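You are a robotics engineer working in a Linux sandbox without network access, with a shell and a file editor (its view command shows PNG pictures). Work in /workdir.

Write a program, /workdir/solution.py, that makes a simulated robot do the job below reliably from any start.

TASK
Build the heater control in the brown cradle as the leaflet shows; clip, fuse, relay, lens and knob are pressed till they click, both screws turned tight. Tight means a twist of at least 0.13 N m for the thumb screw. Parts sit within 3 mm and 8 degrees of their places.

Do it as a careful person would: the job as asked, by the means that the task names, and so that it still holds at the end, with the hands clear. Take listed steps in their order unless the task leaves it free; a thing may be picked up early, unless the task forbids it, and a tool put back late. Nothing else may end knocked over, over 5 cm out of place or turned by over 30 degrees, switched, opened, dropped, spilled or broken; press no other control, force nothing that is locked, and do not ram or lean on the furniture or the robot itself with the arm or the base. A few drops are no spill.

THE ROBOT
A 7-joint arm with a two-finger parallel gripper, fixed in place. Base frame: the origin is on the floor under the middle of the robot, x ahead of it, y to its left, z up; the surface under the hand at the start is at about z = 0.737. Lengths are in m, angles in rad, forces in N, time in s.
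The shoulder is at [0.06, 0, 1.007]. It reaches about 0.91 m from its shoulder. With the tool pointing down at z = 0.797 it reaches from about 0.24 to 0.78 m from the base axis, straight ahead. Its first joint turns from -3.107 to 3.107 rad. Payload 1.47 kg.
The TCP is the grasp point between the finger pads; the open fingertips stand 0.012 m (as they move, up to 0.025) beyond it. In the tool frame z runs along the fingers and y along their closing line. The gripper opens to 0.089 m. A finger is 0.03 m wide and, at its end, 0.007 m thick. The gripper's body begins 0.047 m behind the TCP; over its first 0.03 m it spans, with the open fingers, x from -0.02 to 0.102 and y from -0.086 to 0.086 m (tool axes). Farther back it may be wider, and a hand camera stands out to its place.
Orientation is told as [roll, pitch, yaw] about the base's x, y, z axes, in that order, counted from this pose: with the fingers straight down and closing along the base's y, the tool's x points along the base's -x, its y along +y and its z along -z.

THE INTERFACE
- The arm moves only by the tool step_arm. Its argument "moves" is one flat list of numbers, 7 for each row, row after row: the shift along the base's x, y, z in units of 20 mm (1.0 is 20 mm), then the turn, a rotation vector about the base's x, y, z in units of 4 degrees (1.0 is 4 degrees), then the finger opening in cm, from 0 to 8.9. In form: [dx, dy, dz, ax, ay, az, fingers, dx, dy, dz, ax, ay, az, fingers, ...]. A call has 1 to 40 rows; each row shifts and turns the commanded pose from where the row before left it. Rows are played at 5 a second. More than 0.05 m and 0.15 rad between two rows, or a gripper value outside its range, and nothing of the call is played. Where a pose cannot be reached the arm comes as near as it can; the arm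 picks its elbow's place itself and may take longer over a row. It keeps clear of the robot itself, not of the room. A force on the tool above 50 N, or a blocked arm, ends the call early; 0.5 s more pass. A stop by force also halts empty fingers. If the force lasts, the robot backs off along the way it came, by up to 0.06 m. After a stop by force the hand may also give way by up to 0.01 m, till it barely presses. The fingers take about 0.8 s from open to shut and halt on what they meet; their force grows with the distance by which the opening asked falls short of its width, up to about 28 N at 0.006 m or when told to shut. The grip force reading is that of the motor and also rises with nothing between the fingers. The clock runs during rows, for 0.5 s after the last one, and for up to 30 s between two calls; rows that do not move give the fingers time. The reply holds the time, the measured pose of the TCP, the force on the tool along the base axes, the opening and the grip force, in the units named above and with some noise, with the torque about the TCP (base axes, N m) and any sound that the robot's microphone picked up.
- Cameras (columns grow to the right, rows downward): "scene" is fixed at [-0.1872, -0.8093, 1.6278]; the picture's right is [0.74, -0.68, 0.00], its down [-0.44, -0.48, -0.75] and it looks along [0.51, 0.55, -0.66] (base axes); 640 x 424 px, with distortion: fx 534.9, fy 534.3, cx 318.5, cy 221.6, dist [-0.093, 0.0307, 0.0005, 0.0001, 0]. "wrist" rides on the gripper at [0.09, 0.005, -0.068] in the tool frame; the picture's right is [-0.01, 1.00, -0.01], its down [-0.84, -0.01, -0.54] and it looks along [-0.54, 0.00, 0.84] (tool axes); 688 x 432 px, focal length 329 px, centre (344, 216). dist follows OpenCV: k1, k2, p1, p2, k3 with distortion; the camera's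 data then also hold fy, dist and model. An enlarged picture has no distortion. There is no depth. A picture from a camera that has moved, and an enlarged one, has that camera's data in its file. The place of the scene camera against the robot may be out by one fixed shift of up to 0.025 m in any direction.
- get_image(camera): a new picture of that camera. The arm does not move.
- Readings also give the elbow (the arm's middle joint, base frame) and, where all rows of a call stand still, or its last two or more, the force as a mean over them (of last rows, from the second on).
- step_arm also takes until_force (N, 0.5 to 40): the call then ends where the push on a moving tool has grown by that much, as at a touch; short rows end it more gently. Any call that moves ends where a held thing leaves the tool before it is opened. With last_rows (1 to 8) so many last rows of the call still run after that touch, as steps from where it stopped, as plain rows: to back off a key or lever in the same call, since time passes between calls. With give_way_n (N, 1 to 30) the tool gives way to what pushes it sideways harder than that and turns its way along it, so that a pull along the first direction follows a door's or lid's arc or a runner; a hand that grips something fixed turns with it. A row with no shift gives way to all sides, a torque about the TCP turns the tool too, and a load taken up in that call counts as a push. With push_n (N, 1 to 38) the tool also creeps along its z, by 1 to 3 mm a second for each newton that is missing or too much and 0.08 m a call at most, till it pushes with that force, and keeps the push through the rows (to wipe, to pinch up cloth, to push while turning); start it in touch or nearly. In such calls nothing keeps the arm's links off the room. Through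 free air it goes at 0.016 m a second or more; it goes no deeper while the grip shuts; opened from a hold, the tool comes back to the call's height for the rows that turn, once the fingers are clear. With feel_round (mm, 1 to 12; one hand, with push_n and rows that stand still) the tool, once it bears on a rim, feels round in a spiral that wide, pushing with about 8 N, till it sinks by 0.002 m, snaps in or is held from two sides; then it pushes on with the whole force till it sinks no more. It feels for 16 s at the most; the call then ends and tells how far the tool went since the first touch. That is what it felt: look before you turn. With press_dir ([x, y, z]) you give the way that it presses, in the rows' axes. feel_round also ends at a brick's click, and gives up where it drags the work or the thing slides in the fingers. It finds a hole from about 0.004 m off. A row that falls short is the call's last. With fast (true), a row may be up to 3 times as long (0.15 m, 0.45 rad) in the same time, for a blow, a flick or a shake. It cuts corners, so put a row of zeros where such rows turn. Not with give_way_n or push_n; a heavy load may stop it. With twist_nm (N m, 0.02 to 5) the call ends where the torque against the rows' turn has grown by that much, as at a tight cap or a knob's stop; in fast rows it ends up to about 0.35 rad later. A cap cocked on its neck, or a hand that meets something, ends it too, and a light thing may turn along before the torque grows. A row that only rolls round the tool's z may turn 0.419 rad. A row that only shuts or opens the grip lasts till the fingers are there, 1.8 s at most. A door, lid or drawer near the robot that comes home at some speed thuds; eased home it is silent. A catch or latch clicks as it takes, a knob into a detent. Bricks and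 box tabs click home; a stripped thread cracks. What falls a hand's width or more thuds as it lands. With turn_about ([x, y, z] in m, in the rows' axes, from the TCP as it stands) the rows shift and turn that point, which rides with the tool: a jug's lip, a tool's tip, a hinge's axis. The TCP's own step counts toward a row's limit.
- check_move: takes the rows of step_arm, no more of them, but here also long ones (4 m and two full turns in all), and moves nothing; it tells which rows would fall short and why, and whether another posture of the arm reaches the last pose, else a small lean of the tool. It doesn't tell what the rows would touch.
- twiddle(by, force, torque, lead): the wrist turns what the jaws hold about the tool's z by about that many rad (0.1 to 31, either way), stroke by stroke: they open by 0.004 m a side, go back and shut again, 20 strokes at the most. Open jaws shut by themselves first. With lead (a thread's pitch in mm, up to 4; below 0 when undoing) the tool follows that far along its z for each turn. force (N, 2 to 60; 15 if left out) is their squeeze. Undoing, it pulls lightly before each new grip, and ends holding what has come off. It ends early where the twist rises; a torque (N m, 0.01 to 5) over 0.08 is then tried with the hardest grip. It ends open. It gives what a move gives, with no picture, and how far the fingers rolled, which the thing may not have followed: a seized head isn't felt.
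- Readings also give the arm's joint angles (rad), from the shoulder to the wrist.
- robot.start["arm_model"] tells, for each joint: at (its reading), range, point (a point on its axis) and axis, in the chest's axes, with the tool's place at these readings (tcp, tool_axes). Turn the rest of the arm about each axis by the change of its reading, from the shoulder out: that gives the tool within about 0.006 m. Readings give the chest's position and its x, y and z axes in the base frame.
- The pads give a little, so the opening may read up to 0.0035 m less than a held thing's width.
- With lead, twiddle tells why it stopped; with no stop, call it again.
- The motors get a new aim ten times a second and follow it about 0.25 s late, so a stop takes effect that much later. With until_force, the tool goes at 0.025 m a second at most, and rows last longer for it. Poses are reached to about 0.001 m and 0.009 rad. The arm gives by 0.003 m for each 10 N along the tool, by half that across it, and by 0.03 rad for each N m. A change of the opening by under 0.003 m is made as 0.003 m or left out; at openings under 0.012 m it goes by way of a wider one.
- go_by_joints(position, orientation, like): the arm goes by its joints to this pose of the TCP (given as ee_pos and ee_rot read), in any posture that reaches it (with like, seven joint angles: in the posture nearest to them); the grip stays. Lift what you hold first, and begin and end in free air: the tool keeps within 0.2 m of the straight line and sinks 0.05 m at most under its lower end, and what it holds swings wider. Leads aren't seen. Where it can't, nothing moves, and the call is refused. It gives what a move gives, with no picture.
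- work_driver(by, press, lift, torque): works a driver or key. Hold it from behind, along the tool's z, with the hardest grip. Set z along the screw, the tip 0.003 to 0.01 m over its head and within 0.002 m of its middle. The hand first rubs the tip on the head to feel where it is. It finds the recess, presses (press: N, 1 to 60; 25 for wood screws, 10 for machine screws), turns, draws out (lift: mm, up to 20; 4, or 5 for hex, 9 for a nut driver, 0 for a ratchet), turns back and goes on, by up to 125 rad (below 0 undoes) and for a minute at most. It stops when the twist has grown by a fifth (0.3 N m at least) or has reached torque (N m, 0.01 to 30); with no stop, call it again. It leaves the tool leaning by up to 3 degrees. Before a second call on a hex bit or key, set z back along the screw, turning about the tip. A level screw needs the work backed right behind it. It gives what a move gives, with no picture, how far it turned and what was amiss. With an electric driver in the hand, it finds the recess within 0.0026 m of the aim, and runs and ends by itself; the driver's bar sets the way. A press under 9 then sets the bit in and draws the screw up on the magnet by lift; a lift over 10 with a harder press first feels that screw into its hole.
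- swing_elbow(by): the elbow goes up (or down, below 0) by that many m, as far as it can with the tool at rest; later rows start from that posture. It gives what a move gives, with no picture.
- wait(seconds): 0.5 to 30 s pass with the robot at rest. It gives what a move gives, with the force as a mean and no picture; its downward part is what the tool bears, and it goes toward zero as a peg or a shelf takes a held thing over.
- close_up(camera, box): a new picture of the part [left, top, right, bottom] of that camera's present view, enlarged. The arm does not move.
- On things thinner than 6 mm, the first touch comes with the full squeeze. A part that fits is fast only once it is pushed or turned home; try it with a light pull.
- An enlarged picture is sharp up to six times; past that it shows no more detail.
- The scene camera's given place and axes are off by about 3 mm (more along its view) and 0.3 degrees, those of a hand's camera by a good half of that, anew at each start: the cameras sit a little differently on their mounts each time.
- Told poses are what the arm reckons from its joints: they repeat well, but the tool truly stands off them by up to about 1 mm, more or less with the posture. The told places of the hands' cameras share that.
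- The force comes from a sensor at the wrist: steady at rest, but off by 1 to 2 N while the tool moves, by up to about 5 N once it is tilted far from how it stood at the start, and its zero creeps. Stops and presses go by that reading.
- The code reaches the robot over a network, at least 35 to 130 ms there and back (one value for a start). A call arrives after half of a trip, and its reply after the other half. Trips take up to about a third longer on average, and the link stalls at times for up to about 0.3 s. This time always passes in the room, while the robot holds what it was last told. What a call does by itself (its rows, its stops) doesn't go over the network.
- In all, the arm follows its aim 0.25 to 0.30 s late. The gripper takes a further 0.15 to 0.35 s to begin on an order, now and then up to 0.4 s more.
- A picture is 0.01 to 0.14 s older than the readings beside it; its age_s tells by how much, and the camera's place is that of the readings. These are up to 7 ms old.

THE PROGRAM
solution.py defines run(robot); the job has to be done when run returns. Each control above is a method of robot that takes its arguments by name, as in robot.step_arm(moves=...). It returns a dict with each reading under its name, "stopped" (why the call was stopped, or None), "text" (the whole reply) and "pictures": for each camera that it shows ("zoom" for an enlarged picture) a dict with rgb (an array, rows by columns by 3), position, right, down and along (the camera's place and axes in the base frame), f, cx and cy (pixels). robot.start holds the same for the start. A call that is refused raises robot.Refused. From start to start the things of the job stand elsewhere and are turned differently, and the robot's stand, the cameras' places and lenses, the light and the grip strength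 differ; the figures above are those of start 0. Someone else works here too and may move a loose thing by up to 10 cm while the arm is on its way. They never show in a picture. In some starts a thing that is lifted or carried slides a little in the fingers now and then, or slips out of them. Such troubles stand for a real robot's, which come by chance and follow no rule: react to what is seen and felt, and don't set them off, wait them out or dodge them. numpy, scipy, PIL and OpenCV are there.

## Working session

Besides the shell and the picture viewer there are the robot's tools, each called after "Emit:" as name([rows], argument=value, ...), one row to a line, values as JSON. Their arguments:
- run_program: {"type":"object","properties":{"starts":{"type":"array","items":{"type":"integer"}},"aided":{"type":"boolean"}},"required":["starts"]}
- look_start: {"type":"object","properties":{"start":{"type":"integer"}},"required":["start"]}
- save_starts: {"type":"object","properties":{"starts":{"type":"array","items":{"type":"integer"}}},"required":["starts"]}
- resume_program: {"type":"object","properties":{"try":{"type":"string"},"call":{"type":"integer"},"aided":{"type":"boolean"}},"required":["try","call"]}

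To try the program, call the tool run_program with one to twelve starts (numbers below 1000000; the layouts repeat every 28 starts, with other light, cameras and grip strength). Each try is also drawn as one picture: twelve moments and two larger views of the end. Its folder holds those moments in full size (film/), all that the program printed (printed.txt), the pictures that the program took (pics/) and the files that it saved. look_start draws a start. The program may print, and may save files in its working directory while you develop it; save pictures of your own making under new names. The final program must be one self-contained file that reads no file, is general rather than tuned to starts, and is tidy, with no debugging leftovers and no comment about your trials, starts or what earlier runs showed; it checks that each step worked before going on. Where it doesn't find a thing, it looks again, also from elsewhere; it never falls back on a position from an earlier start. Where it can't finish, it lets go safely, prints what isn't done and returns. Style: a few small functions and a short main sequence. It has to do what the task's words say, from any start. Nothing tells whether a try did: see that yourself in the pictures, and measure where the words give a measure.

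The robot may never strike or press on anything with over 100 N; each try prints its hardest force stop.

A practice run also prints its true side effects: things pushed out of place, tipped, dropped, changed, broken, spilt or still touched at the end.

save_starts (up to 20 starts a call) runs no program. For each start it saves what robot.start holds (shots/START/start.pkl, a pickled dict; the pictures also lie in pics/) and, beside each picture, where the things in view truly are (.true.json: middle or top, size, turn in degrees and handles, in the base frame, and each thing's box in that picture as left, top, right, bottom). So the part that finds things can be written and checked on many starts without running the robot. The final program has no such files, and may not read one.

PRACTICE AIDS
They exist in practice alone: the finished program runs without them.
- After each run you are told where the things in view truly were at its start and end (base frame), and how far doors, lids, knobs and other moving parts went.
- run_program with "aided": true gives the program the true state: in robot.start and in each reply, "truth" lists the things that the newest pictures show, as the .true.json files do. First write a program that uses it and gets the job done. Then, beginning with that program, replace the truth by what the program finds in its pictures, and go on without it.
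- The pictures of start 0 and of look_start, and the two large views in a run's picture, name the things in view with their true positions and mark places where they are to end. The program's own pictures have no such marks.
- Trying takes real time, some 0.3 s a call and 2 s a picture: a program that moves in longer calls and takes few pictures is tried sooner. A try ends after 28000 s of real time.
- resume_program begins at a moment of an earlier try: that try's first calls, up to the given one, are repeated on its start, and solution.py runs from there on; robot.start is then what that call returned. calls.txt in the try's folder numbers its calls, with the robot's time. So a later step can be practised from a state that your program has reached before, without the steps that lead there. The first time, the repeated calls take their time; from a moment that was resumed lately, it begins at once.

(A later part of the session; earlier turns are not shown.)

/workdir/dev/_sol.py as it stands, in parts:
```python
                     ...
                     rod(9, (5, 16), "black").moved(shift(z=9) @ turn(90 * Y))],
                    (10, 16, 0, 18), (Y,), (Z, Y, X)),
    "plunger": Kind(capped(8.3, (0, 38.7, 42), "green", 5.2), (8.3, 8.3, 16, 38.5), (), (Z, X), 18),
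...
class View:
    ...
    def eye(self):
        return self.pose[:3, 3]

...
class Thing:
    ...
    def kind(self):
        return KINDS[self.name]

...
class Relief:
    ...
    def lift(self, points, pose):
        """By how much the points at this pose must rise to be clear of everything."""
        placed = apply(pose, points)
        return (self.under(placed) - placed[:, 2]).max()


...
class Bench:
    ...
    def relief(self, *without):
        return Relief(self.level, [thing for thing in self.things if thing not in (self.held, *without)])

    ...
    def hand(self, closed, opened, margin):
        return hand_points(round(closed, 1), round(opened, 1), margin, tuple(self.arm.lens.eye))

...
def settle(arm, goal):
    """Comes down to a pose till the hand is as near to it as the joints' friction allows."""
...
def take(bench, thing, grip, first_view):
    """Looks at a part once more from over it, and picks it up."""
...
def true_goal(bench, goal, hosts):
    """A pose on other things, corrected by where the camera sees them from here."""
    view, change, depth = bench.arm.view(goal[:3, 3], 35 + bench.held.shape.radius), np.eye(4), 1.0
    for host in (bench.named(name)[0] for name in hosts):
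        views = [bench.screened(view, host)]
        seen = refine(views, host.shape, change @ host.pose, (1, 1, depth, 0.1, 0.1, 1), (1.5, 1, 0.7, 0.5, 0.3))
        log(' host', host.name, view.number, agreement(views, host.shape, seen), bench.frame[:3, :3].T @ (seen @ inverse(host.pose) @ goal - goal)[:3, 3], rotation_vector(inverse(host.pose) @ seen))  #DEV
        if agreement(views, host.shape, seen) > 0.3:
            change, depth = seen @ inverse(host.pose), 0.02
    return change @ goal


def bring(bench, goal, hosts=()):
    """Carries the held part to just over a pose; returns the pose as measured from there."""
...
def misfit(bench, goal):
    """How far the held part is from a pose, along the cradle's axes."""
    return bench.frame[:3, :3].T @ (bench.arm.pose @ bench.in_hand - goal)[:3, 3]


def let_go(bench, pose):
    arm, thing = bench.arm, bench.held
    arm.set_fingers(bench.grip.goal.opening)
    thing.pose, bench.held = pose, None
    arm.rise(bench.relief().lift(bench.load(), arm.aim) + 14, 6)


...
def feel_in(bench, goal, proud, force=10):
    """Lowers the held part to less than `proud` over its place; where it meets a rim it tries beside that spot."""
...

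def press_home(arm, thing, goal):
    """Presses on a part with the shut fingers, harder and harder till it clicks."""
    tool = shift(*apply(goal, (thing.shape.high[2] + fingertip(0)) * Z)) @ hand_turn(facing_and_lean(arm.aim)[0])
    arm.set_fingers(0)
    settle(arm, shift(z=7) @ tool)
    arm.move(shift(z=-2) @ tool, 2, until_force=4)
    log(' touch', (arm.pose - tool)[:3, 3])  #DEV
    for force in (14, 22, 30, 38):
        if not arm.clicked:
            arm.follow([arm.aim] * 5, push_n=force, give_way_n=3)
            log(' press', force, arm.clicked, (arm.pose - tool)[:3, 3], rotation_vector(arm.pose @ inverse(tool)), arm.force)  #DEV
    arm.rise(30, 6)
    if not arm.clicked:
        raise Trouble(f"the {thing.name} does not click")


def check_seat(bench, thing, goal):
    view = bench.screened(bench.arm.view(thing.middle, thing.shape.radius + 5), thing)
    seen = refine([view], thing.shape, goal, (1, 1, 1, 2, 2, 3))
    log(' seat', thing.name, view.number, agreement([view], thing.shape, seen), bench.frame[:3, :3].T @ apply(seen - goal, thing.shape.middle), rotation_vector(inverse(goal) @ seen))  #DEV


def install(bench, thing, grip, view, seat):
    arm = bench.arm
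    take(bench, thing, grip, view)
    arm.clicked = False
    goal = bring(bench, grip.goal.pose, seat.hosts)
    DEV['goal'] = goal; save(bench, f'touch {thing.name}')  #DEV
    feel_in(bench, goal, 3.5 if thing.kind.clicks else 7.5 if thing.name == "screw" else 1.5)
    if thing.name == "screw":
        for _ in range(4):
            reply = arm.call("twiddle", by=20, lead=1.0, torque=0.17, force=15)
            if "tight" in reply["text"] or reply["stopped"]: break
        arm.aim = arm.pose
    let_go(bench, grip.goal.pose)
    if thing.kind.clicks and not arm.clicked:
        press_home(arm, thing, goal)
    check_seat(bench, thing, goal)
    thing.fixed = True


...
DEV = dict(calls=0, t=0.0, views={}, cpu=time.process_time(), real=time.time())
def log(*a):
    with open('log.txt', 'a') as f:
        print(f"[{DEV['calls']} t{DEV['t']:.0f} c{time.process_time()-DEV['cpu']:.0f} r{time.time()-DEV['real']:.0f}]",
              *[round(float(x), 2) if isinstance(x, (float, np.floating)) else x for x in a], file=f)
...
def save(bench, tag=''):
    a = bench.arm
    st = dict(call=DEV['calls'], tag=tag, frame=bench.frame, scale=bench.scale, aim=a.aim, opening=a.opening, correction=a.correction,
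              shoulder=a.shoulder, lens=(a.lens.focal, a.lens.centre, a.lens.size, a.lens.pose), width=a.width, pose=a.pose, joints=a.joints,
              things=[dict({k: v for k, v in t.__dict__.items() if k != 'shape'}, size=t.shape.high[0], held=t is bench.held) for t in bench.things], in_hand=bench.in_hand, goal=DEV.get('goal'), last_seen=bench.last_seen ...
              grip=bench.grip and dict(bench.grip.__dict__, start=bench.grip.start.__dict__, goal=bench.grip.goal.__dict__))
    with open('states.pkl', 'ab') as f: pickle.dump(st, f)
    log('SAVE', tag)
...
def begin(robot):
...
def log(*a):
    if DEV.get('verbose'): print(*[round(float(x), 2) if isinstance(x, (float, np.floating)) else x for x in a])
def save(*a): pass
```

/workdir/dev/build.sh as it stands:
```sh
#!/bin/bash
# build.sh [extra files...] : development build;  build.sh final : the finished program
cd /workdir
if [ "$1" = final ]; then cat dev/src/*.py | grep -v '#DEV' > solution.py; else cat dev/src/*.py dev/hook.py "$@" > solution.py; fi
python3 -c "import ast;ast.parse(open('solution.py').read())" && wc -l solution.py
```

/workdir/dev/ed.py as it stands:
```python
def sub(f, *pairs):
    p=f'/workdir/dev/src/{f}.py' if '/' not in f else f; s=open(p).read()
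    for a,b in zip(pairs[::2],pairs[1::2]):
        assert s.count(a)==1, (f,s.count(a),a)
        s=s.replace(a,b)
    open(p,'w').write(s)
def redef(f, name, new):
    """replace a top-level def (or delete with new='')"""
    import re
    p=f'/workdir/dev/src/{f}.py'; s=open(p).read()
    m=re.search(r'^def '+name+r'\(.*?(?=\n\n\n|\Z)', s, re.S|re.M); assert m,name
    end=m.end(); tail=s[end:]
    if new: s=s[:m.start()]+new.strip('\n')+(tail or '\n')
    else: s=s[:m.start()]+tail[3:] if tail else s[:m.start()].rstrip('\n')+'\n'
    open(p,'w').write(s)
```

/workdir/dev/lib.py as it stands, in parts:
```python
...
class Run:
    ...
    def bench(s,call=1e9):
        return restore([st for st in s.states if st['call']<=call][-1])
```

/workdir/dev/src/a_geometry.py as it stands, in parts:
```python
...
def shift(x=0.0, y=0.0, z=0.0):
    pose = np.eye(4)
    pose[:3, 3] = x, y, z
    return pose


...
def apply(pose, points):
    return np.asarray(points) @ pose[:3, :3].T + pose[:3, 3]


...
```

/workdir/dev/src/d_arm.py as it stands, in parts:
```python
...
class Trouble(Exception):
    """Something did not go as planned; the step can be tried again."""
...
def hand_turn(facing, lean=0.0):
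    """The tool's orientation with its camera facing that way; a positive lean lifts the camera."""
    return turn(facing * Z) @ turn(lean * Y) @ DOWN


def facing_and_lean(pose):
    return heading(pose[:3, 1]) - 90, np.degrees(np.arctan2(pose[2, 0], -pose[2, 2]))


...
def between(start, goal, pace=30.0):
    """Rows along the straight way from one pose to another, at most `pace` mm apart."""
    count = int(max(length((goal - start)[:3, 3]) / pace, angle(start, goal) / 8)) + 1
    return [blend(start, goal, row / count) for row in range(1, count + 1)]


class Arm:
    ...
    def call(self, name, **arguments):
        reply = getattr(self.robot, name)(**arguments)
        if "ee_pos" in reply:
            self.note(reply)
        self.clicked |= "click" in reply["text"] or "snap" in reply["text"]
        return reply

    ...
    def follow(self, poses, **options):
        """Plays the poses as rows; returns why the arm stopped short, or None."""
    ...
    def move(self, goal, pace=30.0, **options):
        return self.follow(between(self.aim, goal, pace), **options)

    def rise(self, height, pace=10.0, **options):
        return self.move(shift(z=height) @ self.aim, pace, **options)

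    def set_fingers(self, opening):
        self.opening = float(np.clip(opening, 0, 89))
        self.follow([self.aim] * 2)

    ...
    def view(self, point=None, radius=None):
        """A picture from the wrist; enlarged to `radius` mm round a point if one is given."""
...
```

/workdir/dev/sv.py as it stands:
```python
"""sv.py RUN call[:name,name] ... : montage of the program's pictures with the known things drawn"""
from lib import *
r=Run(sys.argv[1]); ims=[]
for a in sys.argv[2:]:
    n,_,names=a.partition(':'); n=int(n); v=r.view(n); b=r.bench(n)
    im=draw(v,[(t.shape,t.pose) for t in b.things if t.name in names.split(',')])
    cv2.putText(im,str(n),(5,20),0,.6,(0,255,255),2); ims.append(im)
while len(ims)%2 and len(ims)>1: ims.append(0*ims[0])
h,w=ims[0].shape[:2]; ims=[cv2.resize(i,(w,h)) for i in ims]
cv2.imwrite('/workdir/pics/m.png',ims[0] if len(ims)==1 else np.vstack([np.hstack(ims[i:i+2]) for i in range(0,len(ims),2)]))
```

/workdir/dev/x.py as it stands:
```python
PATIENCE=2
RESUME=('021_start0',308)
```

```bash
cd /workdir && dev/lg 022_start0 238 'SAVE|identify|settle|take|shut'
```

```text
310 grip relay merit .33 w 24.2 mid [3. . 33.3] | f/l [-90. .] lift .0 gap 8 tw -77 | f/l [-94. .] lift 9.7 gap 8 tw -103
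318 hold relay 318 .7 [-.02 -.22 .01] [-.02 -.05 .05] 24.3
319 host chassis 319 .9 [.48 .31 -.21] [.05 .2 -.05]
324 down 0 True [-.02 .51 3.26] [.2 -.5 .]
329 touch [-.02 .03 1.83]
330 press 14 False [.18 -.17 1.63] [-.14 -.39 -.02] [-2.9 .2 14.3]
331 press 22 False [.28 -.17 1.43] [-.25 -.27 .04] [-3.2 .3 21.3]
332 HEARD : snap
332 press 30 True [-.62 -.37 .63] [-.09 -.57 .09] [-1.8 . 27.4]
334 seat relay 334 .91 [.19 -1.05 -.04] [.04 -1.69 .14]
341 marks fuse 338 [1. . .]: .7 [-1. -. -.]: .0 [. 1. .]: 1.1 [-. -1. -.]: 1.2 [. . 1.]: 1.4 [-. -. -1.]: 30.3
341 grip fuse merit .20 w 32.3 mid [-6.1 -. 24.6] | f/l [-134. -10.] lift 7.3 gap 8 tw -23 | f/l [90. 67.] lift .0 gap 8 tw 152
349 hold fuse 349 .91 [-.63 .25 .01] [-. .12 .03] 32.3
351 down 0 True [.09 -.08 -.05] [-1. -1.2 .6]
355 grip fuse merit .54 w 10.1 mid [.2 -. 27.8] | f/l [-180. -5.] lift .0 gap 8 tw 11 | f/l [-184. -5.] lift 5.7 gap 3 tw -5
363 hold fuse 363 .83 [-.55 -.15 .01] [-.01 .03 .13] 9.9
364 host chassis 364 .86 [.12 -.94 -.09] [.07 -.02 .05]
366 down 0 False [.05 .5 1.36] [-2.6 .2 8.]
373 touch [.49 .26 1.64]
374 HEARD : snap
374 press 14 True [1.19 .26 .44] [-.11 .12 -.01] [-3.3 .9 13.9]
376 seat fuse 376 .88 [.49 .14 .13] [-.42 .08 1.65]
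378 grip grommet merit .32 w 21.2 mid [9.6 . 27.5] | f/l [-249. -10.] lift .0 gap 8 tw 59 | f/l [-184. -10.] lift 8.5 gap 8 tw 2
386 hold grommet 386 .89 [-.16 .12 .] [-.01 . -.03] 21.1
387 host chassis 387 .85 [.31 -.03 -.01] [.03 -.03 .12]
390 down 0 False [.07 .7 2.38] [-2.8 -.5 8.3]
392 down 1 False [.11 .65 1.88] [-1.4 -1.3 6.1]
394 down 2 False [.67 .47 1.67] [-2. -.3 6.9]
396 down 3 False [-.48 .38 1.47] [-3.2 -1.3 7.5]
399 seat grommet 399 .9 [-.88 .13 1.04] [.51 -.45 -.88]
401 grip grommet merit .76 w 21.2 mid [-6. . 23.3] | f/l [-125. .] lift .0 gap 8 tw -14 | f/l [-184. .] lift 2.6 gap 8 tw -21
409 hold grommet 409 .83 [-.34 -.29 .] [.02 . -.03] 21.1
410 host chassis 410 .89 [-.3 .29 .01] [.06 .05 .02]
414 down 0 True [.22 .41 2.41] [-.2 -.2 .7]
416 down 1 True [.43 .41 2.51] [.1 -.4 .7]
418 down 2 True [.64 .32 2.51] [-.2 -.3 .8]
420 down 3 False [.25 .5 2.29] [-3.8 -2. 8.]
422 down 4 False [.38 -.74 2.48] [-1.2 -.9 8.2]
424 down 5 False [.33 .4 2.43] [-5.2 1.4 7.1]
426 down 6 False [.15 .45 2.28] [-2.5 -3. 8.2]
428 down 7 False [.76 -.66 2.41] [-1.3 2. 8.9]
430 down 8 True [-.14 .52 2.31] [-2. -2.3 1.4]
432 down 9 False [-.51 -.77 2.46] [-.4 -2.8 8.4]
434 down 10 True [.88 .8 2.28] [-.7 . .8]
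436 down 11 False [-.4 .56 2.27] [-5.4 -4. 6.4]
436 TROUBLE the grommet does not go in
436 Traceback (most recent call last):
```

```bash
cd /workdir/dev && python3 - <<'E'
from ed import *
sub('b_kit','(10, 16, 0, 18), (Y,), (Z, Y, X)),','(10, 16, 0, 18), (Y,), (Z, Y, X), clicks=True),')
E
python3 sv.py 022_start0 386 399:grommet 409 410; cd ..;  printf "PATIENCE=1\nRESUME=('022_start0',376)\n" > dev/x.py; dev/build.sh dev/x.py
```

```text
1766 solution.py
```

Emit:
resume_program(try="022_start0", call=68)

```text
start 0: the program ran to its end; ended at 146 s after 24 calls; force stops 1, the hardest at 50 N; side effects: hc grommet1 is still touched; picture: runs/023_start0/film.png
truly, at the start (base frame, m): grey chassis middle [0.594, 0.215, 0.755], turned 2.0 degrees; ceramic terminal block middle [0.528, 0.296, 0.743], turned 50.0 degrees; brass terminal middle [0.305, -0.435, 0.748], turned -151.0 degrees; brass terminal middle [0.354, 0.001, 0.748], turned 111.0 degrees; brass terminal middle [0.509, -0.196, 0.741], turned 174.0 degrees; bimetal cut-out middle [0.416, 0.068, 0.746], turned -142.0 degrees; yellow capacitor middle [0.404, 0.164, 0.746], turned -98.0 degrees; cord grommet middle [0.426, 0.311, 0.746], turned -35.0 degrees; cord grommet middle [0.643, 0.006, 0.746], turned 21.0 degrees; neon lamp middle [0.259, -0.347, 0.75], turned -47.0 degrees; white cam spindle middle [0.367, 0.075, 0.763], turned -58.0 degrees; green reset plunger middle [0.395, -0.341, 0.766], turned -94.0 degrees; cream cover middle [0.6, -0.2, 0.751], turned 90.0 degrees; copper saddle clip middle [0.331, -0.146, 0.743], turned 158.0 degrees; red fuse carrier middle [0.31, 0.038, 0.742], turned -134.0 degrees; blue relay middle [0.581, 0.011, 0.746], turned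 -11.0 degrees
truly, at the end (base frame, m): grey chassis middle [0.594, 0.215, 0.755], turned 2.0 degrees; ceramic terminal block middle [0.528, 0.296, 0.743], turned 50.0 degrees; brass terminal middle [0.305, -0.435, 0.748], turned -151.0 degrees; brass terminal middle [0.354, 0.001, 0.748], turned 111.0 degrees; bimetal cut-out middle [0.416, 0.068, 0.746], turned -142.0 degrees; yellow capacitor middle [0.404, 0.164, 0.746], turned -98.0 degrees; cord grommet middle [0.426, 0.311, 0.746], turned -35.0 degrees; cord grommet middle [0.469, -0.004, 0.753], turned 84.0 degrees; neon lamp middle [0.259, -0.347, 0.75], turned -47.0 degrees; white cam spindle middle [0.367, 0.075, 0.763], turned -58.0 degrees; green reset plunger middle [0.395, -0.341, 0.766], turned -94.0 degrees; cream cover middle [0.6, -0.2, 0.751], turned 90.0 degrees; copper saddle clip middle [0.331, -0.146, 0.743], turned 158.0 degrees; red fuse carrier middle [0.31, 0.038, 0.742], turned -134.0 degrees; blue relay middle [0.581, 0.011, 0.746], turned -11.0 degrees; thumb screw middle [0.555, -0.366, 0.746], turned 88.0 degrees
<run_path>.Trouble: the grommet does not click
```

```bash
cd /workdir && head -3 runs/022_start0/calls.txt | cut -c1-150; tail -1 runs/022_start0/calls.txt | cut -c1-150; dev/lg 023_start0 238 'SAVE|identify|settle|take|shut'
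```

```text
1 0.1 s get_image
2 1.7 s step_arm
3 4.5 s step_arm
436 682.5 s step_arm
378 grip grommet merit .28 w 21.2 mid [9.6 -. 27.5] | f/l [-249. -10.] lift .0 gap 8 tw 59 | f/l [-184. -10.] lift 8.5 gap 8 tw 2
386 hold grommet 386 .9 [.2 .06 .01] [-. -.01 -.01] 21.1
387 host chassis 387 .13 [-.27 1. -.01] [. . -.85]
390 down 0 False [.1 .1 -1.22] [.2 -.5 -.1]
395 touch [-.3 .38 -2.13]
396 press 14 False [.3 .08 -3.03] [.21 -.24 .16] [-1.4 -.2 11.6]
397 press 22 False [.4 -.02 -3.03] [.51 -.15 .1] [-1.8 -1.5 19.2]
398 press 30 False [.6 -.22 -3.13] [.82 .24 .15] [-1.8 -1.4 29.5]
399 press 38 False [.6 -.42 -3.23] [1.22 .21 .15] [-.9 -1.2 36.1]
400 TROUBLE the grommet does not click
400 Traceback (most recent call last):
```

View /workdir/pics/m.png

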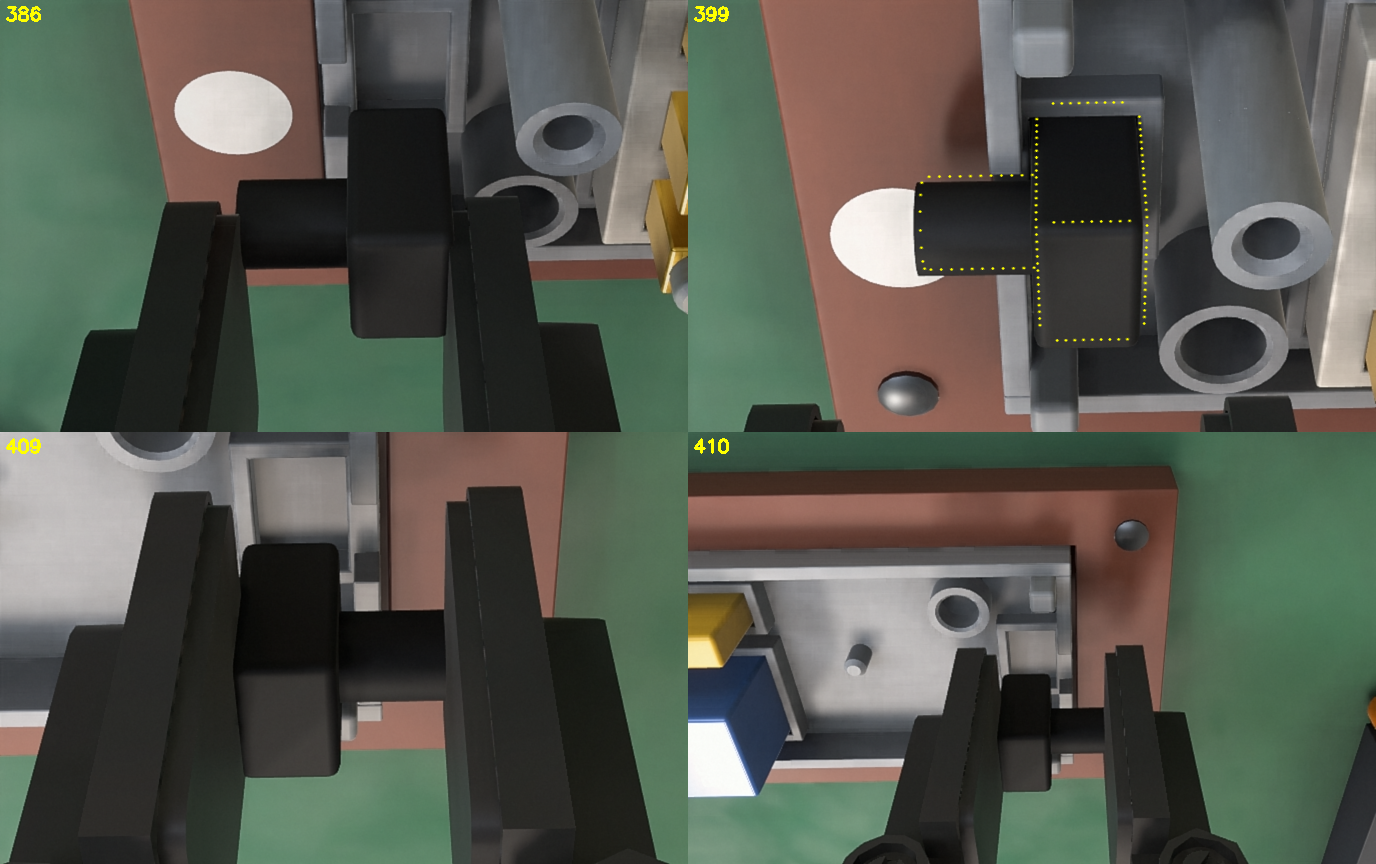

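```bash
cd /workdir && dev/tx 023_start0 398 400 420
```

```text
=== 398  {'push_n': 30 'give_way_n': 3} 5   time: 143.4 pos: [0.4723 -0.0114 0.7859] rot: [-0.014 -0.005 3.081] F: [-1.8 -1.4 29.5] mean force: [-3.72 -1.12 28.28] w: 0.0 ff: 21.7 q: [0.276 0.164 -0.298 2.452 0.12 0.543 -0.061] 
=== 399  {'push_n': 38 'give_way_n': 3} 5   time: 145.0 pos: [0.4723 -0.0116 0.7858] rot: [-0.021 -0.005 3.081] F: [-0.9 -1.2 36.1] mean force: [-3.19 -1.05 36.34] w: 0.0 ff: 20.9 q: [0.269 0.164 -0.295 2.45 0.133 0.543 -0.075] 
=== 400  {} 6   time: 146.4 pos: [0.4667 -0.0107 0.786] rot: [-0.019 -0.016 3.081] F: [-0.4 -0.1 1.5] w: 0.0 ff: 21.7 q: [0.269 0.15 -0.293 2.464 0.122 0.552 -0.066] stops so far: 1 the hardest at 50 N stopped in row 5: the force on the tool passed its limit at 50 N (the readings are from after the stop); the commanded pose is now the measured one 
```

Emit:
resume_program(try="022_start0", call=376)

```text
start 0: the program ran to its end; ended at 632 s after 23 calls; force stops 0; side effects: the hand isn't clear of hc grommet1; picture: runs/024_start0/film.png
truly, at the start (base frame, m): grey chassis middle [0.594, 0.215, 0.755], turned 2.0 degrees; ceramic terminal block middle [0.528, 0.296, 0.743], turned 50.0 degrees; brass terminal middle [0.305, -0.435, 0.748], turned -151.0 degrees; brass terminal middle [0.354, 0.001, 0.748], turned 111.0 degrees; brass terminal middle [0.509, -0.196, 0.741], turned 174.0 degrees; bimetal cut-out middle [0.416, 0.068, 0.746], turned -142.0 degrees; yellow capacitor middle [0.404, 0.164, 0.746], turned -98.0 degrees; cord grommet middle [0.426, 0.311, 0.746], turned -35.0 degrees; cord grommet middle [0.643, 0.006, 0.746], turned 21.0 degrees; neon lamp middle [0.259, -0.347, 0.75], turned -47.0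 degrees; white cam spindle middle [0.367, 0.075, 0.763], turned -58.0 degrees; green reset plunger middle [0.395, -0.341, 0.766], turned -94.0 degrees; cream cover middle [0.6, -0.2, 0.751], turned 90.0 degrees; copper saddle clip middle [0.331, -0.146, 0.743], turned 158.0 degrees; red fuse carrier middle [0.31, 0.038, 0.742], turned -134.0 degrees; blue relay middle [0.581, 0.011, 0.746], turned -11.0 degrees
truly, at the end (base frame, m): grey chassis middle [0.466, -0.098, 0.761], turned -94.0 degrees; ceramic terminal block middle [0.469, -0.044, 0.754], turned 86.0 degrees; brass terminal middle [0.469, -0.044, 0.764], turned 176.0 degrees; brass terminal middle [0.484, -0.045, 0.764], turned 176.0 degrees; brass terminal middle [0.456, -0.043, 0.764], turned -4.0 degrees; bimetal cut-out middle [0.467, -0.092, 0.756], turned -94.0 degrees; yellow capacitor middle [0.481, -0.116, 0.757], turned -94.0 degrees; cord grommet middle [0.426, 0.311, 0.746], turned -35.0 degrees; cord grommet middle [0.471, -0.006, 0.756], turned 86.0 degrees; neon lamp middle [0.259, -0.347, 0.75], turned -47.0 degrees; white cam spindle middle [0.367, 0.075, 0.763], turned -58.0 degrees; green reset plunger middle [0.395, -0.341, 0.766], turned -94.0 degrees; cream cover middle [0.6, -0.2, 0.751], turned 90.0 degrees; copper saddle clip middle [0.466, -0.092, 0.76], turned 87.0 degrees; red fuse carrier middle [0.468, -0.07, 0.758], turned 87.0 degrees; blue relay middle [0.456, -0.115, 0.759], turned -94.0 degrees
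<run_path>.Trouble: the grommet does not click
```

```bash
cd /workdir && dev/lg 024_start0 238 'SAVE|identify|settle|take|shut'
```

```text
378 grip grommet merit .32 w 21.2 mid [9.6 . 27.5] | f/l [-249. -10.] lift .0 gap 8 tw 59 | f/l [-184. -10.] lift 8.5 gap 8 tw 2
386 hold grommet 386 .91 [-.74 .09 .] [-.02 -. -.01] 21.1
387 host chassis 387 .83 [.35 .14 .07] [.03 -.04 .13]
389 down 0 True [.24 .31 2.57] [-.1 -.6 1.4]
394 touch [.8 .11 3.11]
395 press 14 False [.7 .11 2.81] [-.11 .01 .15] [-2.5 -.9 12.5]
396 press 22 False [-.4 .01 .01] [.2 -.41 .16] [.1 .4 15.1]
397 press 30 False [-.5 .11 -.19] [-.04 -.57 .15] [-.3 .1 27.7]
398 press 38 False [-.4 .21 -.29] [-.31 -.38 .15] [-.9 -.6 35.3]
399 TROUBLE the grommet does not click
399 Traceback (most recent call last):
```

```bash
cd /workdir/dev && python3 - <<'E'
from ed import *
sub('b_kit','(10, 16, 0, 18), (Y,), (Z, Y, X), clicks=True),','(10, 16, 0, 18), (Y,), (Z, Y, X)),')
redef('i_handle','press_home','''
def press_home(bench, thing):
    """Presses on a part with the shut fingers, harder and harder, till it clicks or has sunk to its place."""
    arm = bench.arm
    tool = shift(*thing.pose[:3, 3]) @ hand_turn(facing_and_lean(arm.aim)[0])
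    tool = shift(z=bench.relief().lift(bench.hand(0, 0, 0), tool)) @ tool

    def home():
        return arm.clicked if thing.kind.clicks else arm.pose[2, 3] < tool[2, 3] + 0.9

    arm.set_fingers(0)
    settle(arm, shift(z=7) @ tool)
    arm.move(shift(z=-2) @ tool, 2, until_force=4)
    log(' touch', (arm.pose - tool)[:3, 3])  #DEV
    for force in (15, 24, 32, 38, 38):
        if not home():
            arm.follow([arm.aim] * 5, push_n=force, give_way_n=3)
            log(' press', force, arm.clicked, (arm.pose - tool)[:3, 3], arm.force)  #DEV
    done = home()
    arm.follow([arm.aim] * 5, push_n=2, give_way_n=3)
    log(' eased', (arm.pose - tool)[:3, 3], arm.force)  #DEV
    arm.rise(24, 8)
    if not done:
        raise Trouble(f"the {thing.name} does not go home")
''')
redef('i_handle','install','''
def install(bench, thing, grip, view, seat):
    arm = bench.arm
    take(bench, thing, grip, view)
    arm.clicked = False
    goal = bring(bench, grip.goal.pose, seat.hosts)
    DEV['goal'] = goal; save(bench, f'touch {thing.name}')  #DEV
    feel_in(bench, goal, 8.5 if thing.name == "screw" else 3.2)
    proud = misfit(bench, goal)[2] > 1 or thing.kind.clicks and not arm.clicked
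    if thing.name == "screw":
        save(bench, 'screw in'); raise SystemError
    let_go(bench, goal)
    if proud:
        press_home(bench, thing)
    check_seat(bench, thing, goal)
    thing.pose, thing.fixed = grip.goal.pose, True
''')
E
cd ..; printf "PATIENCE=2\nRESUME=('022_start0',376)\n" > dev/x.py; dev/build.sh dev/x.py
```

```text
1773 solution.py
```

Emit:
resume_program(try="022_start0", call=376)

```text
start 0: the program ran to its end; ended at 867 s after 171 calls; force stops 0; side effects: hc screw1 is still touched; picture: runs/025_start0/film.png
truly, at the start (base frame, m): grey chassis middle [0.594, 0.215, 0.755], turned 2.0 degrees; ceramic terminal block middle [0.528, 0.296, 0.743], turned 50.0 degrees; brass terminal middle [0.305, -0.435, 0.748], turned -151.0 degrees; brass terminal middle [0.354, 0.001, 0.748], turned 111.0 degrees; brass terminal middle [0.509, -0.196, 0.741], turned 174.0 degrees; bimetal cut-out middle [0.416, 0.068, 0.746], turned -142.0 degrees; yellow capacitor middle [0.404, 0.164, 0.746], turned -98.0 degrees; cord grommet middle [0.426, 0.311, 0.746], turned -35.0 degrees; cord grommet middle [0.643, 0.006, 0.746], turned 21.0 degrees; neon lamp middle [0.259, -0.347, 0.75], turned -47.0 degrees; white cam spindle middle [0.367, 0.075, 0.763], turned -58.0 degrees; green reset plunger middle [0.395, -0.341, 0.766], turned -94.0 degrees; cream cover middle [0.6, -0.2, 0.751], turned 90.0 degrees; copper saddle clip middle [0.331, -0.146, 0.743], turned 158.0 degrees; red fuse carrier middle [0.31, 0.038, 0.742], turned -134.0 degrees; blue relay middle [0.581, 0.011, 0.746], turned -11.0 degrees
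truly, at the end (base frame, m): grey chassis middle [0.467, -0.099, 0.761], turned -94.0 degrees; ceramic terminal block middle [0.47, -0.045, 0.754], turned 86.0 degrees; brass terminal middle [0.457, -0.044, 0.764], turned -4.0 degrees; cord grommet middle [0.473, -0.006, 0.756], turned 86.0 degrees; white cam spindle middle [0.464, -0.145, 0.774], turned -94.0 degrees; green reset plunger middle [0.456, -0.025, 0.768], turned -26.0 degrees; cream cover middle [0.467, -0.099, 0.77], turned -94.0 degrees; thumb screw middle [0.555, -0.366, 0.746], turned 88.0 degrees; thumb screw middle [0.49, -0.027, 0.789], turned -106.0 degrees; amber lens middle [0.428, -0.277, 0.744], turned 115.0 degrees; dial knob middle [0.44, 0.219, 0.746], turned -82.0 degrees; heater control leaflet middle [0.785, -0.126, 0.876], turned -89.0 degrees
SystemError
```

```bash
cd /workdir && dev/lg 025_start0 388 'SAVE|identify|settle|take|shut'
```

```text
392 down 0 False [-.12 .53 1.81] [-1.9 -.4 7.]
397 touch [.07 -.1 2.43]
398 press 15 False [.57 -.4 .13] [-1.8 -1. 12.8]
399 eased [-1.53 .1 .43] [-.1 -.2 2.9]
401 seat grommet 401 .82 [.09 .01 .25] [.41 1.26 .86]
403 grip grommet merit .76 w 21.2 mid [-6. . 23.3] | f/l [-125. .] lift .0 gap 8 tw -14 | f/l [-184. .] lift 2.6 gap 8 tw -21
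411 hold grommet 411 .83 [-.64 -.52 .] [. .01 -.02] 21.1
412 host chassis 412 .89 [-.1 .44 .02] [.06 .04 .34]
417 down 0 False [. .4 2.79] [-2.8 1. 8.3]
423 touch [.1 -.49 3.14]
424 press 15 False [-.1 -.49 2.74] [-1.3 . 12.6]
425 press 24 False [-.9 .11 1.34] [-.1 -.2 18.]
426 press 32 False [-.5 -.49 -.06] [-2.8 . 31.7]
427 eased [-5.9 2.11 .24] [2.6 -1.5 2.7]
429 seat grommet 429 .89 [-. -.95 .3] [-.83 -.2 -.51]
431 grip plunger merit .84 w 8.4 mid [-3. . 29.1] | f/l [-161. .] lift .0 gap 8 tw -64 | f/l [-94. .] lift .0 gap 8 tw -89
439 hold plunger 439 .63 [-1.17 -1.33 -.] [-.04 -. .] 8.3
440 host chassis 440 .84 [-.2 -.72 .12] [-.01 .02 -.01]
444 down 0 True [.19 .5 11.1] [.1 -.2 .3]
446 down 1 False [.3 .26 .31] [-2. . 5.3]
449 seat plunger 449 .81 [-.69 1.47 -.31] [. 2.55 .01]
451 grip spindle merit .88 w 6.1 mid [. . 35.4] | f/l [-79. .] lift .0 gap 8 tw -88 | f/l [-114. -.] lift .0 gap 8 tw -86
459 hold spindle 459 .79 [-.14 -.11 -.01] [-.07 .07 .] 6.1
460 host chassis 460 .85 [-.06 .06 -.14] [-.03 .06 -.17]
462 down 0 False [.28 -. .1] [-.7 -.2 2.9]
465 seat spindle 465 .86 [-.11 .38 .27] [.05 .33 -.11]
467 grip lamp merit .56 w 7.4 mid [-6. -. 25.3] | f/l [-145. .] lift .0 gap 8 tw -94 | f/l [-154. .] lift 1.8 gap 5 tw -48
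475 hold lamp 475 .63 [-.48 -.17 -.] [-.01 -.02 -.] 7.0
476 host chassis 476 .9 [.26 -.18 -.22] [.01 -.02 -.08]
478 down 0 False [.01 .42 -.08] [.3 -.5 2.6]
481 seat lamp 481 .74 [-.13 .37 -.04] [-.2 .09 -.07]
483 grip cover merit .79 w 58.6 mid [. . 21.4] | f/l [-90. .] lift .0 gap 8 tw -110 | f/l [86. -.] lift .0 gap 8 tw 80
491 host chassis 491 .79 [.11 .31 .27] [.01 -. .02]
493 hold cover 493 .91 [-.2 .05 .07] [.04 . .13] 58.9
495 down 0 False [.63 .53 .25] [-2. .3 7.4]
498 seat cover 498 .91 [.34 .62 .09] [-.15 -.15 .03]
500 grip screw NONE
500 aside screw merit .91 w 18.2 mid [7.8 . 18.1] | f/l [-263. -.] lift .0 gap 8 tw 53 | f/l [-270. -.] lift .0 gap 8 tw 63
508 hold screw 508 .76 [-.82 .03 -.] [-. .01 -.08] 17.9
513 down 0 False [-.1 .27 -.36] [. -.2 2.]
517 grip screw merit .31 w 18.2 mid [-7.9 -. 26.2] | f/l [-91. -20.] lift 5.3 gap 8 tw -82 | f/l [-134. 70.] lift .0 gap 8 tw -142
526 hold screw 526 .74 [-.37 .02 -.] [-. .02 -.02] 17.6
527 host rack 527 .8 [-.1 -.18 -.35] [-.01 -. .04]
529 down 0 False [.58 -.08 -1.79] [-.4 .7 .4]
533 grip screw merit .92 w 18.2 mid [-. . 28.5] | f/l [-94. .] lift .0 gap 8 tw -138 | f/l [-54. .] lift .0 gap 8 tw -130
541 hold screw 541 .53 [.38 .34 .] [.01 -.02 -.] 17.9
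542 host cover 542 .71 [-.01 -.03 1.64] [-.04 -.01 -.04]
547 down 0 True [-.06 .27 3.04] [-.2 -.4 1.]
547 Traceback (most recent call last):
```

```bash
cd /workdir/dev && python3 - <<'E'
from ed import *
sub('i_handle','''    for force in (15, 24, 32, 38, 38):
        if not home():
            arm.follow([arm.aim] * 5, push_n=force, give_way_n=3)
            log(' press', force, arm.clicked, (arm.pose - tool)[:3, 3], arm.force)  #DEV
    done = home()
    arm.follow([arm.aim] * 5, push_n=2, give_way_n=3)
    log(' eased', (arm.pose - tool)[:3, 3], arm.force)  #DEV
    arm.rise(24, 8)
''','''    touch = arm.aim
    while not home() and arm.force[2] < 39 and arm.aim[2, 3] > touch[2, 3] - 25:
        arm.move(shift(*(0.12 * arm.force[:2]), -2) @ arm.aim)
    log(' press', arm.clicked, (arm.pose - tool)[:3, 3], arm.force, (arm.aim - touch)[:3, 3])  #DEV
    done = home()
    arm.follow([*between(arm.aim, touch, 4), *between(touch, shift(z=20) @ touch, 8)])
''','np.eye(4), 1.0\n','np.eye(4), 0.1\n')
E
cd ..; dev/lg 025_start0 531 | head -8; cat > dev/x.py <<'E'
RESUME=('025_start0',547)
def run(robot):
    b=begin(robot); a=b.arm
    for i in range(3):
        r=a.call('twiddle',by=12.5,lead=1.0,torque=0.17,force=15)
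        a.view(apply(a.pose,25*Z),25)
E
dev/build.sh dev/x.py
```

```text
533 grip screw merit .92 w 18.2 mid [-. . 28.5] | f/l [-94. .] lift .0 gap 8 tw -138 | f/l [-54. .] lift .0 gap 8 tw -130
535 take screw 535 [.86 .78] foot 7.72 [. -. 1.]
538 shut 17.9 18.17 [-.15 .56 .13] [.02 -. .18] [.1 -.3 .5]
541 hold screw 541 .53 [.38 .34 .] [.01 -.02 -.] 17.9
542 host cover 542 .71 [-.01 -.03 1.64] [-.04 -.01 -.04]
543 settle [-.48 -.76 -.36] [-.03 .07 .27]
544 settle [.32 .34 -.36] [-.03 .07 -.24]
545 settle [.22 .34 -.06] [-.03 .07 -.24]
1775 solution.py
```

Emit:
resume_program(try="025_start0", call=547)

```text
start 0: the program ran to its end; ended at 871 s after 6 calls; force stops 0; side effects: none; picture: runs/026_start0/film.png
truly, at the start (base frame, m): grey chassis middle [0.594, 0.215, 0.755], turned 2.0 degrees; ceramic terminal block middle [0.528, 0.296, 0.743], turned 50.0 degrees; brass terminal middle [0.305, -0.435, 0.748], turned -151.0 degrees; brass terminal middle [0.354, 0.001, 0.748], turned 111.0 degrees; brass terminal middle [0.509, -0.196, 0.741], turned 174.0 degrees; bimetal cut-out middle [0.416, 0.068, 0.746], turned -142.0 degrees; yellow capacitor middle [0.404, 0.164, 0.746], turned -98.0 degrees; cord grommet middle [0.426, 0.311, 0.746], turned -35.0 degrees; cord grommet middle [0.643, 0.006, 0.746], turned 21.0 degrees; neon lamp middle [0.259, -0.347, 0.75], turned -47.0 degrees; white cam spindle middle [0.367, 0.075, 0.763], turned -58.0 degrees; green reset plunger middle [0.395, -0.341, 0.766], turned -94.0 degrees; cream cover middle [0.6, -0.2, 0.751], turned 90.0 degrees; copper saddle clip middle [0.331, -0.146, 0.743], turned 158.0 degrees; red fuse carrier middle [0.31, 0.038, 0.742], turned -134.0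 degrees; blue relay middle [0.581, 0.011, 0.746], turned -11.0 degrees
truly, at the end (base frame, m): grey chassis middle [0.466, -0.098, 0.761], turned -94.0 degrees; ceramic terminal block middle [0.469, -0.045, 0.754], turned 86.0 degrees; brass terminal middle [0.469, -0.044, 0.764], turned 176.0 degrees; brass terminal middle [0.483, -0.046, 0.764], turned 176.0 degrees; brass terminal middle [0.455, -0.044, 0.764], turned -4.0 degrees; bimetal cut-out middle [0.466, -0.092, 0.756], turned -94.0 degrees; yellow capacitor middle [0.48, -0.116, 0.757], turned -94.0 degrees; cord grommet middle [0.46, -0.191, 0.756], turned -94.0 degrees; cord grommet middle [0.472, -0.006, 0.756], turned 86.0 degrees; neon lamp middle [0.259, -0.347, 0.75], turned -47.0 degrees; white cam spindle middle [0.463, -0.144, 0.774], turned -95.0 degrees; green reset plunger middle [0.454, -0.025, 0.768], turned -25.0 degrees; cream cover middle [0.626, -0.2, 0.751], turned 90.0 degrees; copper saddle clip middle [0.466, -0.092, 0.76], turned 87.0 degrees; red fuse carrier middle [0.468, -0.07, 0.758], turned 86.0 degrees; blue relay middle [0.456, -0.115, 0.759], turned -94.0 degrees
```

```bash
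cd /workdir && dev/tx 025_start0 547 547; dev/tx 026_start0 548 553 700 | grep -v close_up; cd dev; python3 sv.py 026_start0 549 553
```

```text
=== 547  {'until_force': 10} 10   time: 866.7 pos: [0.489 -0.0269 0.8185] rot: [0.002 0.002 -0.945] F: [-0.2 -0.4 1.0] w: 0.0179 ff: 27.3 q: [-0.375 0.12 0.311 2.381 -0.058 0.648 -2.218] stopped in row 10: the force on the tool changed by as much as was asked


=== 548 twiddle {'by': 12.5 'lead': 1.0 'torque': 0.17 'force': 15} 0   time: 866.4 pos: [0.4893 -0.027 0.8149] rot: [0.005 0.002 -0.942] F: [0.2 -0.4 0.3] mean force: [0.26 -0.47 0.26] w: 0.0 ff: 22.7 q: [-0.719 0.154 0.649 2.382 -0.148 0.637 -2.155] fingers rolled: 0.0 strokes: 0 stopped: the jaws are shut and hold nothing 
=== 550 twiddle {'by': 12.5 'lead': 1.0 'torque': 0.17 'force': 15} 0   time: 868.6 pos: [0.4893 -0.027 0.8149] rot: [0.005 0.002 -0.942] F: [0.3 -0.4 0.2] mean force: [0.25 -0.47 0.27] w: 0.0 ff: 23.0 q: [-0.719 0.154 0.649 2.382 -0.148 0.637 -2.155] fingers rolled: 0.0 strokes: 0 stopped: the jaws are shut and hold nothing 
=== 552 twiddle {'by': 12.5 'lead': 1.0 'torque': 0.17 'force': 15} 0   time: 870.8 pos: [0.4893 -0.027 0.8149] rot: [0.005 0.002 -0.942] F: [0.2 -0.5 0.2] mean force: [0.24 -0.46 0.27] w: 0.0 ff: 22.9 q: [-0.719 0.154 0.649 2.382 -0.148 0.637 -2.155] fingers rolled: 0.0 strokes: 0 stopped: the jaws are shut and hold nothing 
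```

View /workdir/pics/m.png

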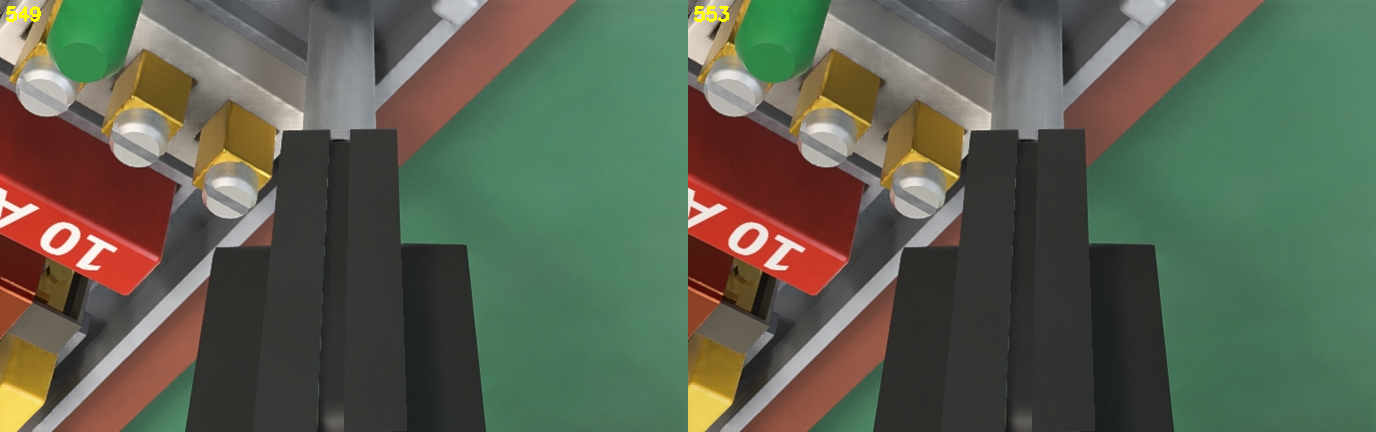

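```bash
cd /workdir/dev && python3 - <<'E'
from ed import *
sub('i_handle','''        save(bench, 'screw in'); raise SystemError
''','''        tighten(arm)
        proud = False
''','''def check_seat(''','''def tighten(arm):
    for _ in range(6):
        reply = arm.call("twiddle", by=12, lead=1.0, torque=0.17, force=15)
        arm.aim = arm.pose
        log(' twiddle', arm.pose[:3, 3], arm.force, reply['text'].split('fingers rolled')[1].replace('\\n', ' ')[:150])  #DEV
        if "stopped" in reply["text"]:
            return
    raise Trouble("the screw does not come tight")


def check_seat(''')
E
cd ..; printf "PATIENCE=3\n" > dev/x.py; dev/build.sh dev/x.py
```

```text
1781 solution.py
```

Emit:
run_program(starts=[0,10])

```text
start 0: the program ran to its end; ended at 647 s after 415 calls; force stops 0; side effects: hc fuse is still touched; picture: runs/027_start0/film.png
truly, at the start (base frame, m): grey chassis middle [0.594, 0.215, 0.755], turned 2.0 degrees; ceramic terminal block middle [0.528, 0.296, 0.743], turned 50.0 degrees; brass terminal middle [0.305, -0.435, 0.748], turned -151.0 degrees; brass terminal middle [0.354, 0.001, 0.748], turned 111.0 degrees; brass terminal middle [0.509, -0.196, 0.741], turned 174.0 degrees; bimetal cut-out middle [0.416, 0.068, 0.746], turned -142.0 degrees; yellow capacitor middle [0.404, 0.164, 0.746], turned -98.0 degrees; cord grommet middle [0.426, 0.311, 0.746], turned -35.0 degrees; cord grommet middle [0.643, 0.006, 0.746], turned 21.0 degrees; neon lamp middle [0.259, -0.347, 0.75], turned -47.0 degrees; white cam spindle middle [0.367, 0.075, 0.763], turned -58.0 degrees; green reset plunger middle [0.395, -0.341, 0.766], turned -94.0 degrees; cream cover middle [0.6, -0.2, 0.751], turned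 90.0 degrees; copper saddle clip middle [0.331, -0.146, 0.743], turned 158.0 degrees; red fuse carrier middle [0.31, 0.038, 0.742], turned -134.0 degrees; blue relay middle [0.581, 0.011, 0.746], turned -11.0 degrees
truly, at the end (base frame, m): grey chassis middle [0.467, -0.097, 0.761], turned -94.0 degrees; ceramic terminal block middle [0.471, -0.044, 0.754], turned 86.0 degrees; brass terminal middle [0.471, -0.044, 0.764], turned 177.0 degrees; brass terminal middle [0.485, -0.045, 0.764], turned 177.0 degrees; brass terminal middle [0.457, -0.043, 0.764], turned -94.0 degrees; bimetal cut-out middle [0.468, -0.092, 0.756], turned -94.0 degrees; yellow capacitor middle [0.482, -0.115, 0.757], turned -94.0 degrees; cord grommet middle [0.426, 0.311, 0.746], turned -35.0 degrees; cord grommet middle [0.643, 0.006, 0.746], turned 21.0 degrees; neon lamp middle [0.259, -0.347, 0.75], turned -47.0 degrees; white cam spindle middle [0.367, 0.075, 0.763], turned -58.0 degrees; green reset plunger middle [0.395, -0.341, 0.766], turned -94.0 degrees; cream cover middle [0.6, -0.2, 0.751], turned 90.0 degrees; copper saddle clip middle [0.467, -0.091, 0.76], turned 87.0 degrees; red fuse carrier middle [0.468, -0.068, 0.762], turned 86.0 degrees; blue relay middle [0.457, -0.114, 0.759], turned -94.0 degrees
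<run_path>.Trouble: the fuse does not go in

start 10: the program ran to its end; ended at 275 s after 178 calls; force stops 0; side effects: none; picture: runs/027_start10/film.png
truly, at the start (base frame, m): grey chassis middle [0.486, 0.19, 0.754], turned 37.0 degrees; ceramic terminal block middle [0.31, 0.306, 0.742], turned 72.0 degrees; brass terminal middle [0.571, 0.021, 0.746], turned -33.0 degrees; brass terminal middle [0.6, -0.018, 0.746], turned -150.0 degrees; brass terminal middle [0.521, -0.057, 0.746], turned 9.0 degrees; bimetal cut-out middle [0.569, 0.407, 0.745], turned 112.0 degrees; yellow capacitor middle [0.47, 0.386, 0.745], turned -31.0 degrees; cord grommet middle [0.365, 0.035, 0.745], turned 13.0 degrees; cord grommet middle [0.296, -0.053, 0.745], turned -95.0 degrees; neon lamp middle [0.32, -0.437, 0.748], turned -94.0 degrees; white cam spindle middle [0.413, 0.414, 0.762], turned -107.0 degrees; green reset plunger middle [0.418, -0.26, 0.765], turned -87.0 degrees; cream cover middle [0.57, -0.302, 0.749], turned -11.0 degrees; copper saddle clip middle [0.406, -0.115, 0.742], turned 168.0 degrees; red fuse carrier middle [0.349, 0.21, 0.741], turned 26.0 degrees; blue relay middle [0.72, 0.231, 0.745], turned -142.0 degrees
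truly, at the end (base frame, m): grey chassis middle [0.458, -0.011, 0.76], turned -87.0 degrees; ceramic terminal block middle [0.456, 0.042, 0.752], turned 93.0 degrees; brass terminal middle [0.456, 0.042, 0.762], turned 93.0 degrees; brass terminal middle [0.442, 0.042, 0.762], turned -86.0 degrees; brass terminal middle [0.47, 0.043, 0.762], turned -87.0 degrees; bimetal cut-out middle [0.517, 0.189, 0.745], turned -157.0 degrees; yellow capacitor middle [0.47, 0.386, 0.745], turned -31.0 degrees; cord grommet middle [0.365, 0.035, 0.745], turned 13.0 degrees; cord grommet middle [0.296, -0.053, 0.745], turned -95.0 degrees; neon lamp middle [0.32, -0.437, 0.748], turned -94.0 degrees; white cam spindle middle [0.413, 0.414, 0.762], turned -107.0 degrees; green reset plunger middle [0.418, -0.26, 0.765], turned -87.0 degrees; cream cover middle [0.57, -0.302, 0.749], turned -11.0 degrees; copper saddle clip middle [0.406, -0.115, 0.742], turned 168.0 degrees; red fuse carrier middle [0.349, 0.21, 0.741], turned 26.0 degrees; blue relay middle [0.72, 0.231, 0.745], turned -142.0 degrees
<run_path>.Trouble: the arm stopped on its way (stopped in row 17: the held thing left the tool; the commanded pose is now the measured one)
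```

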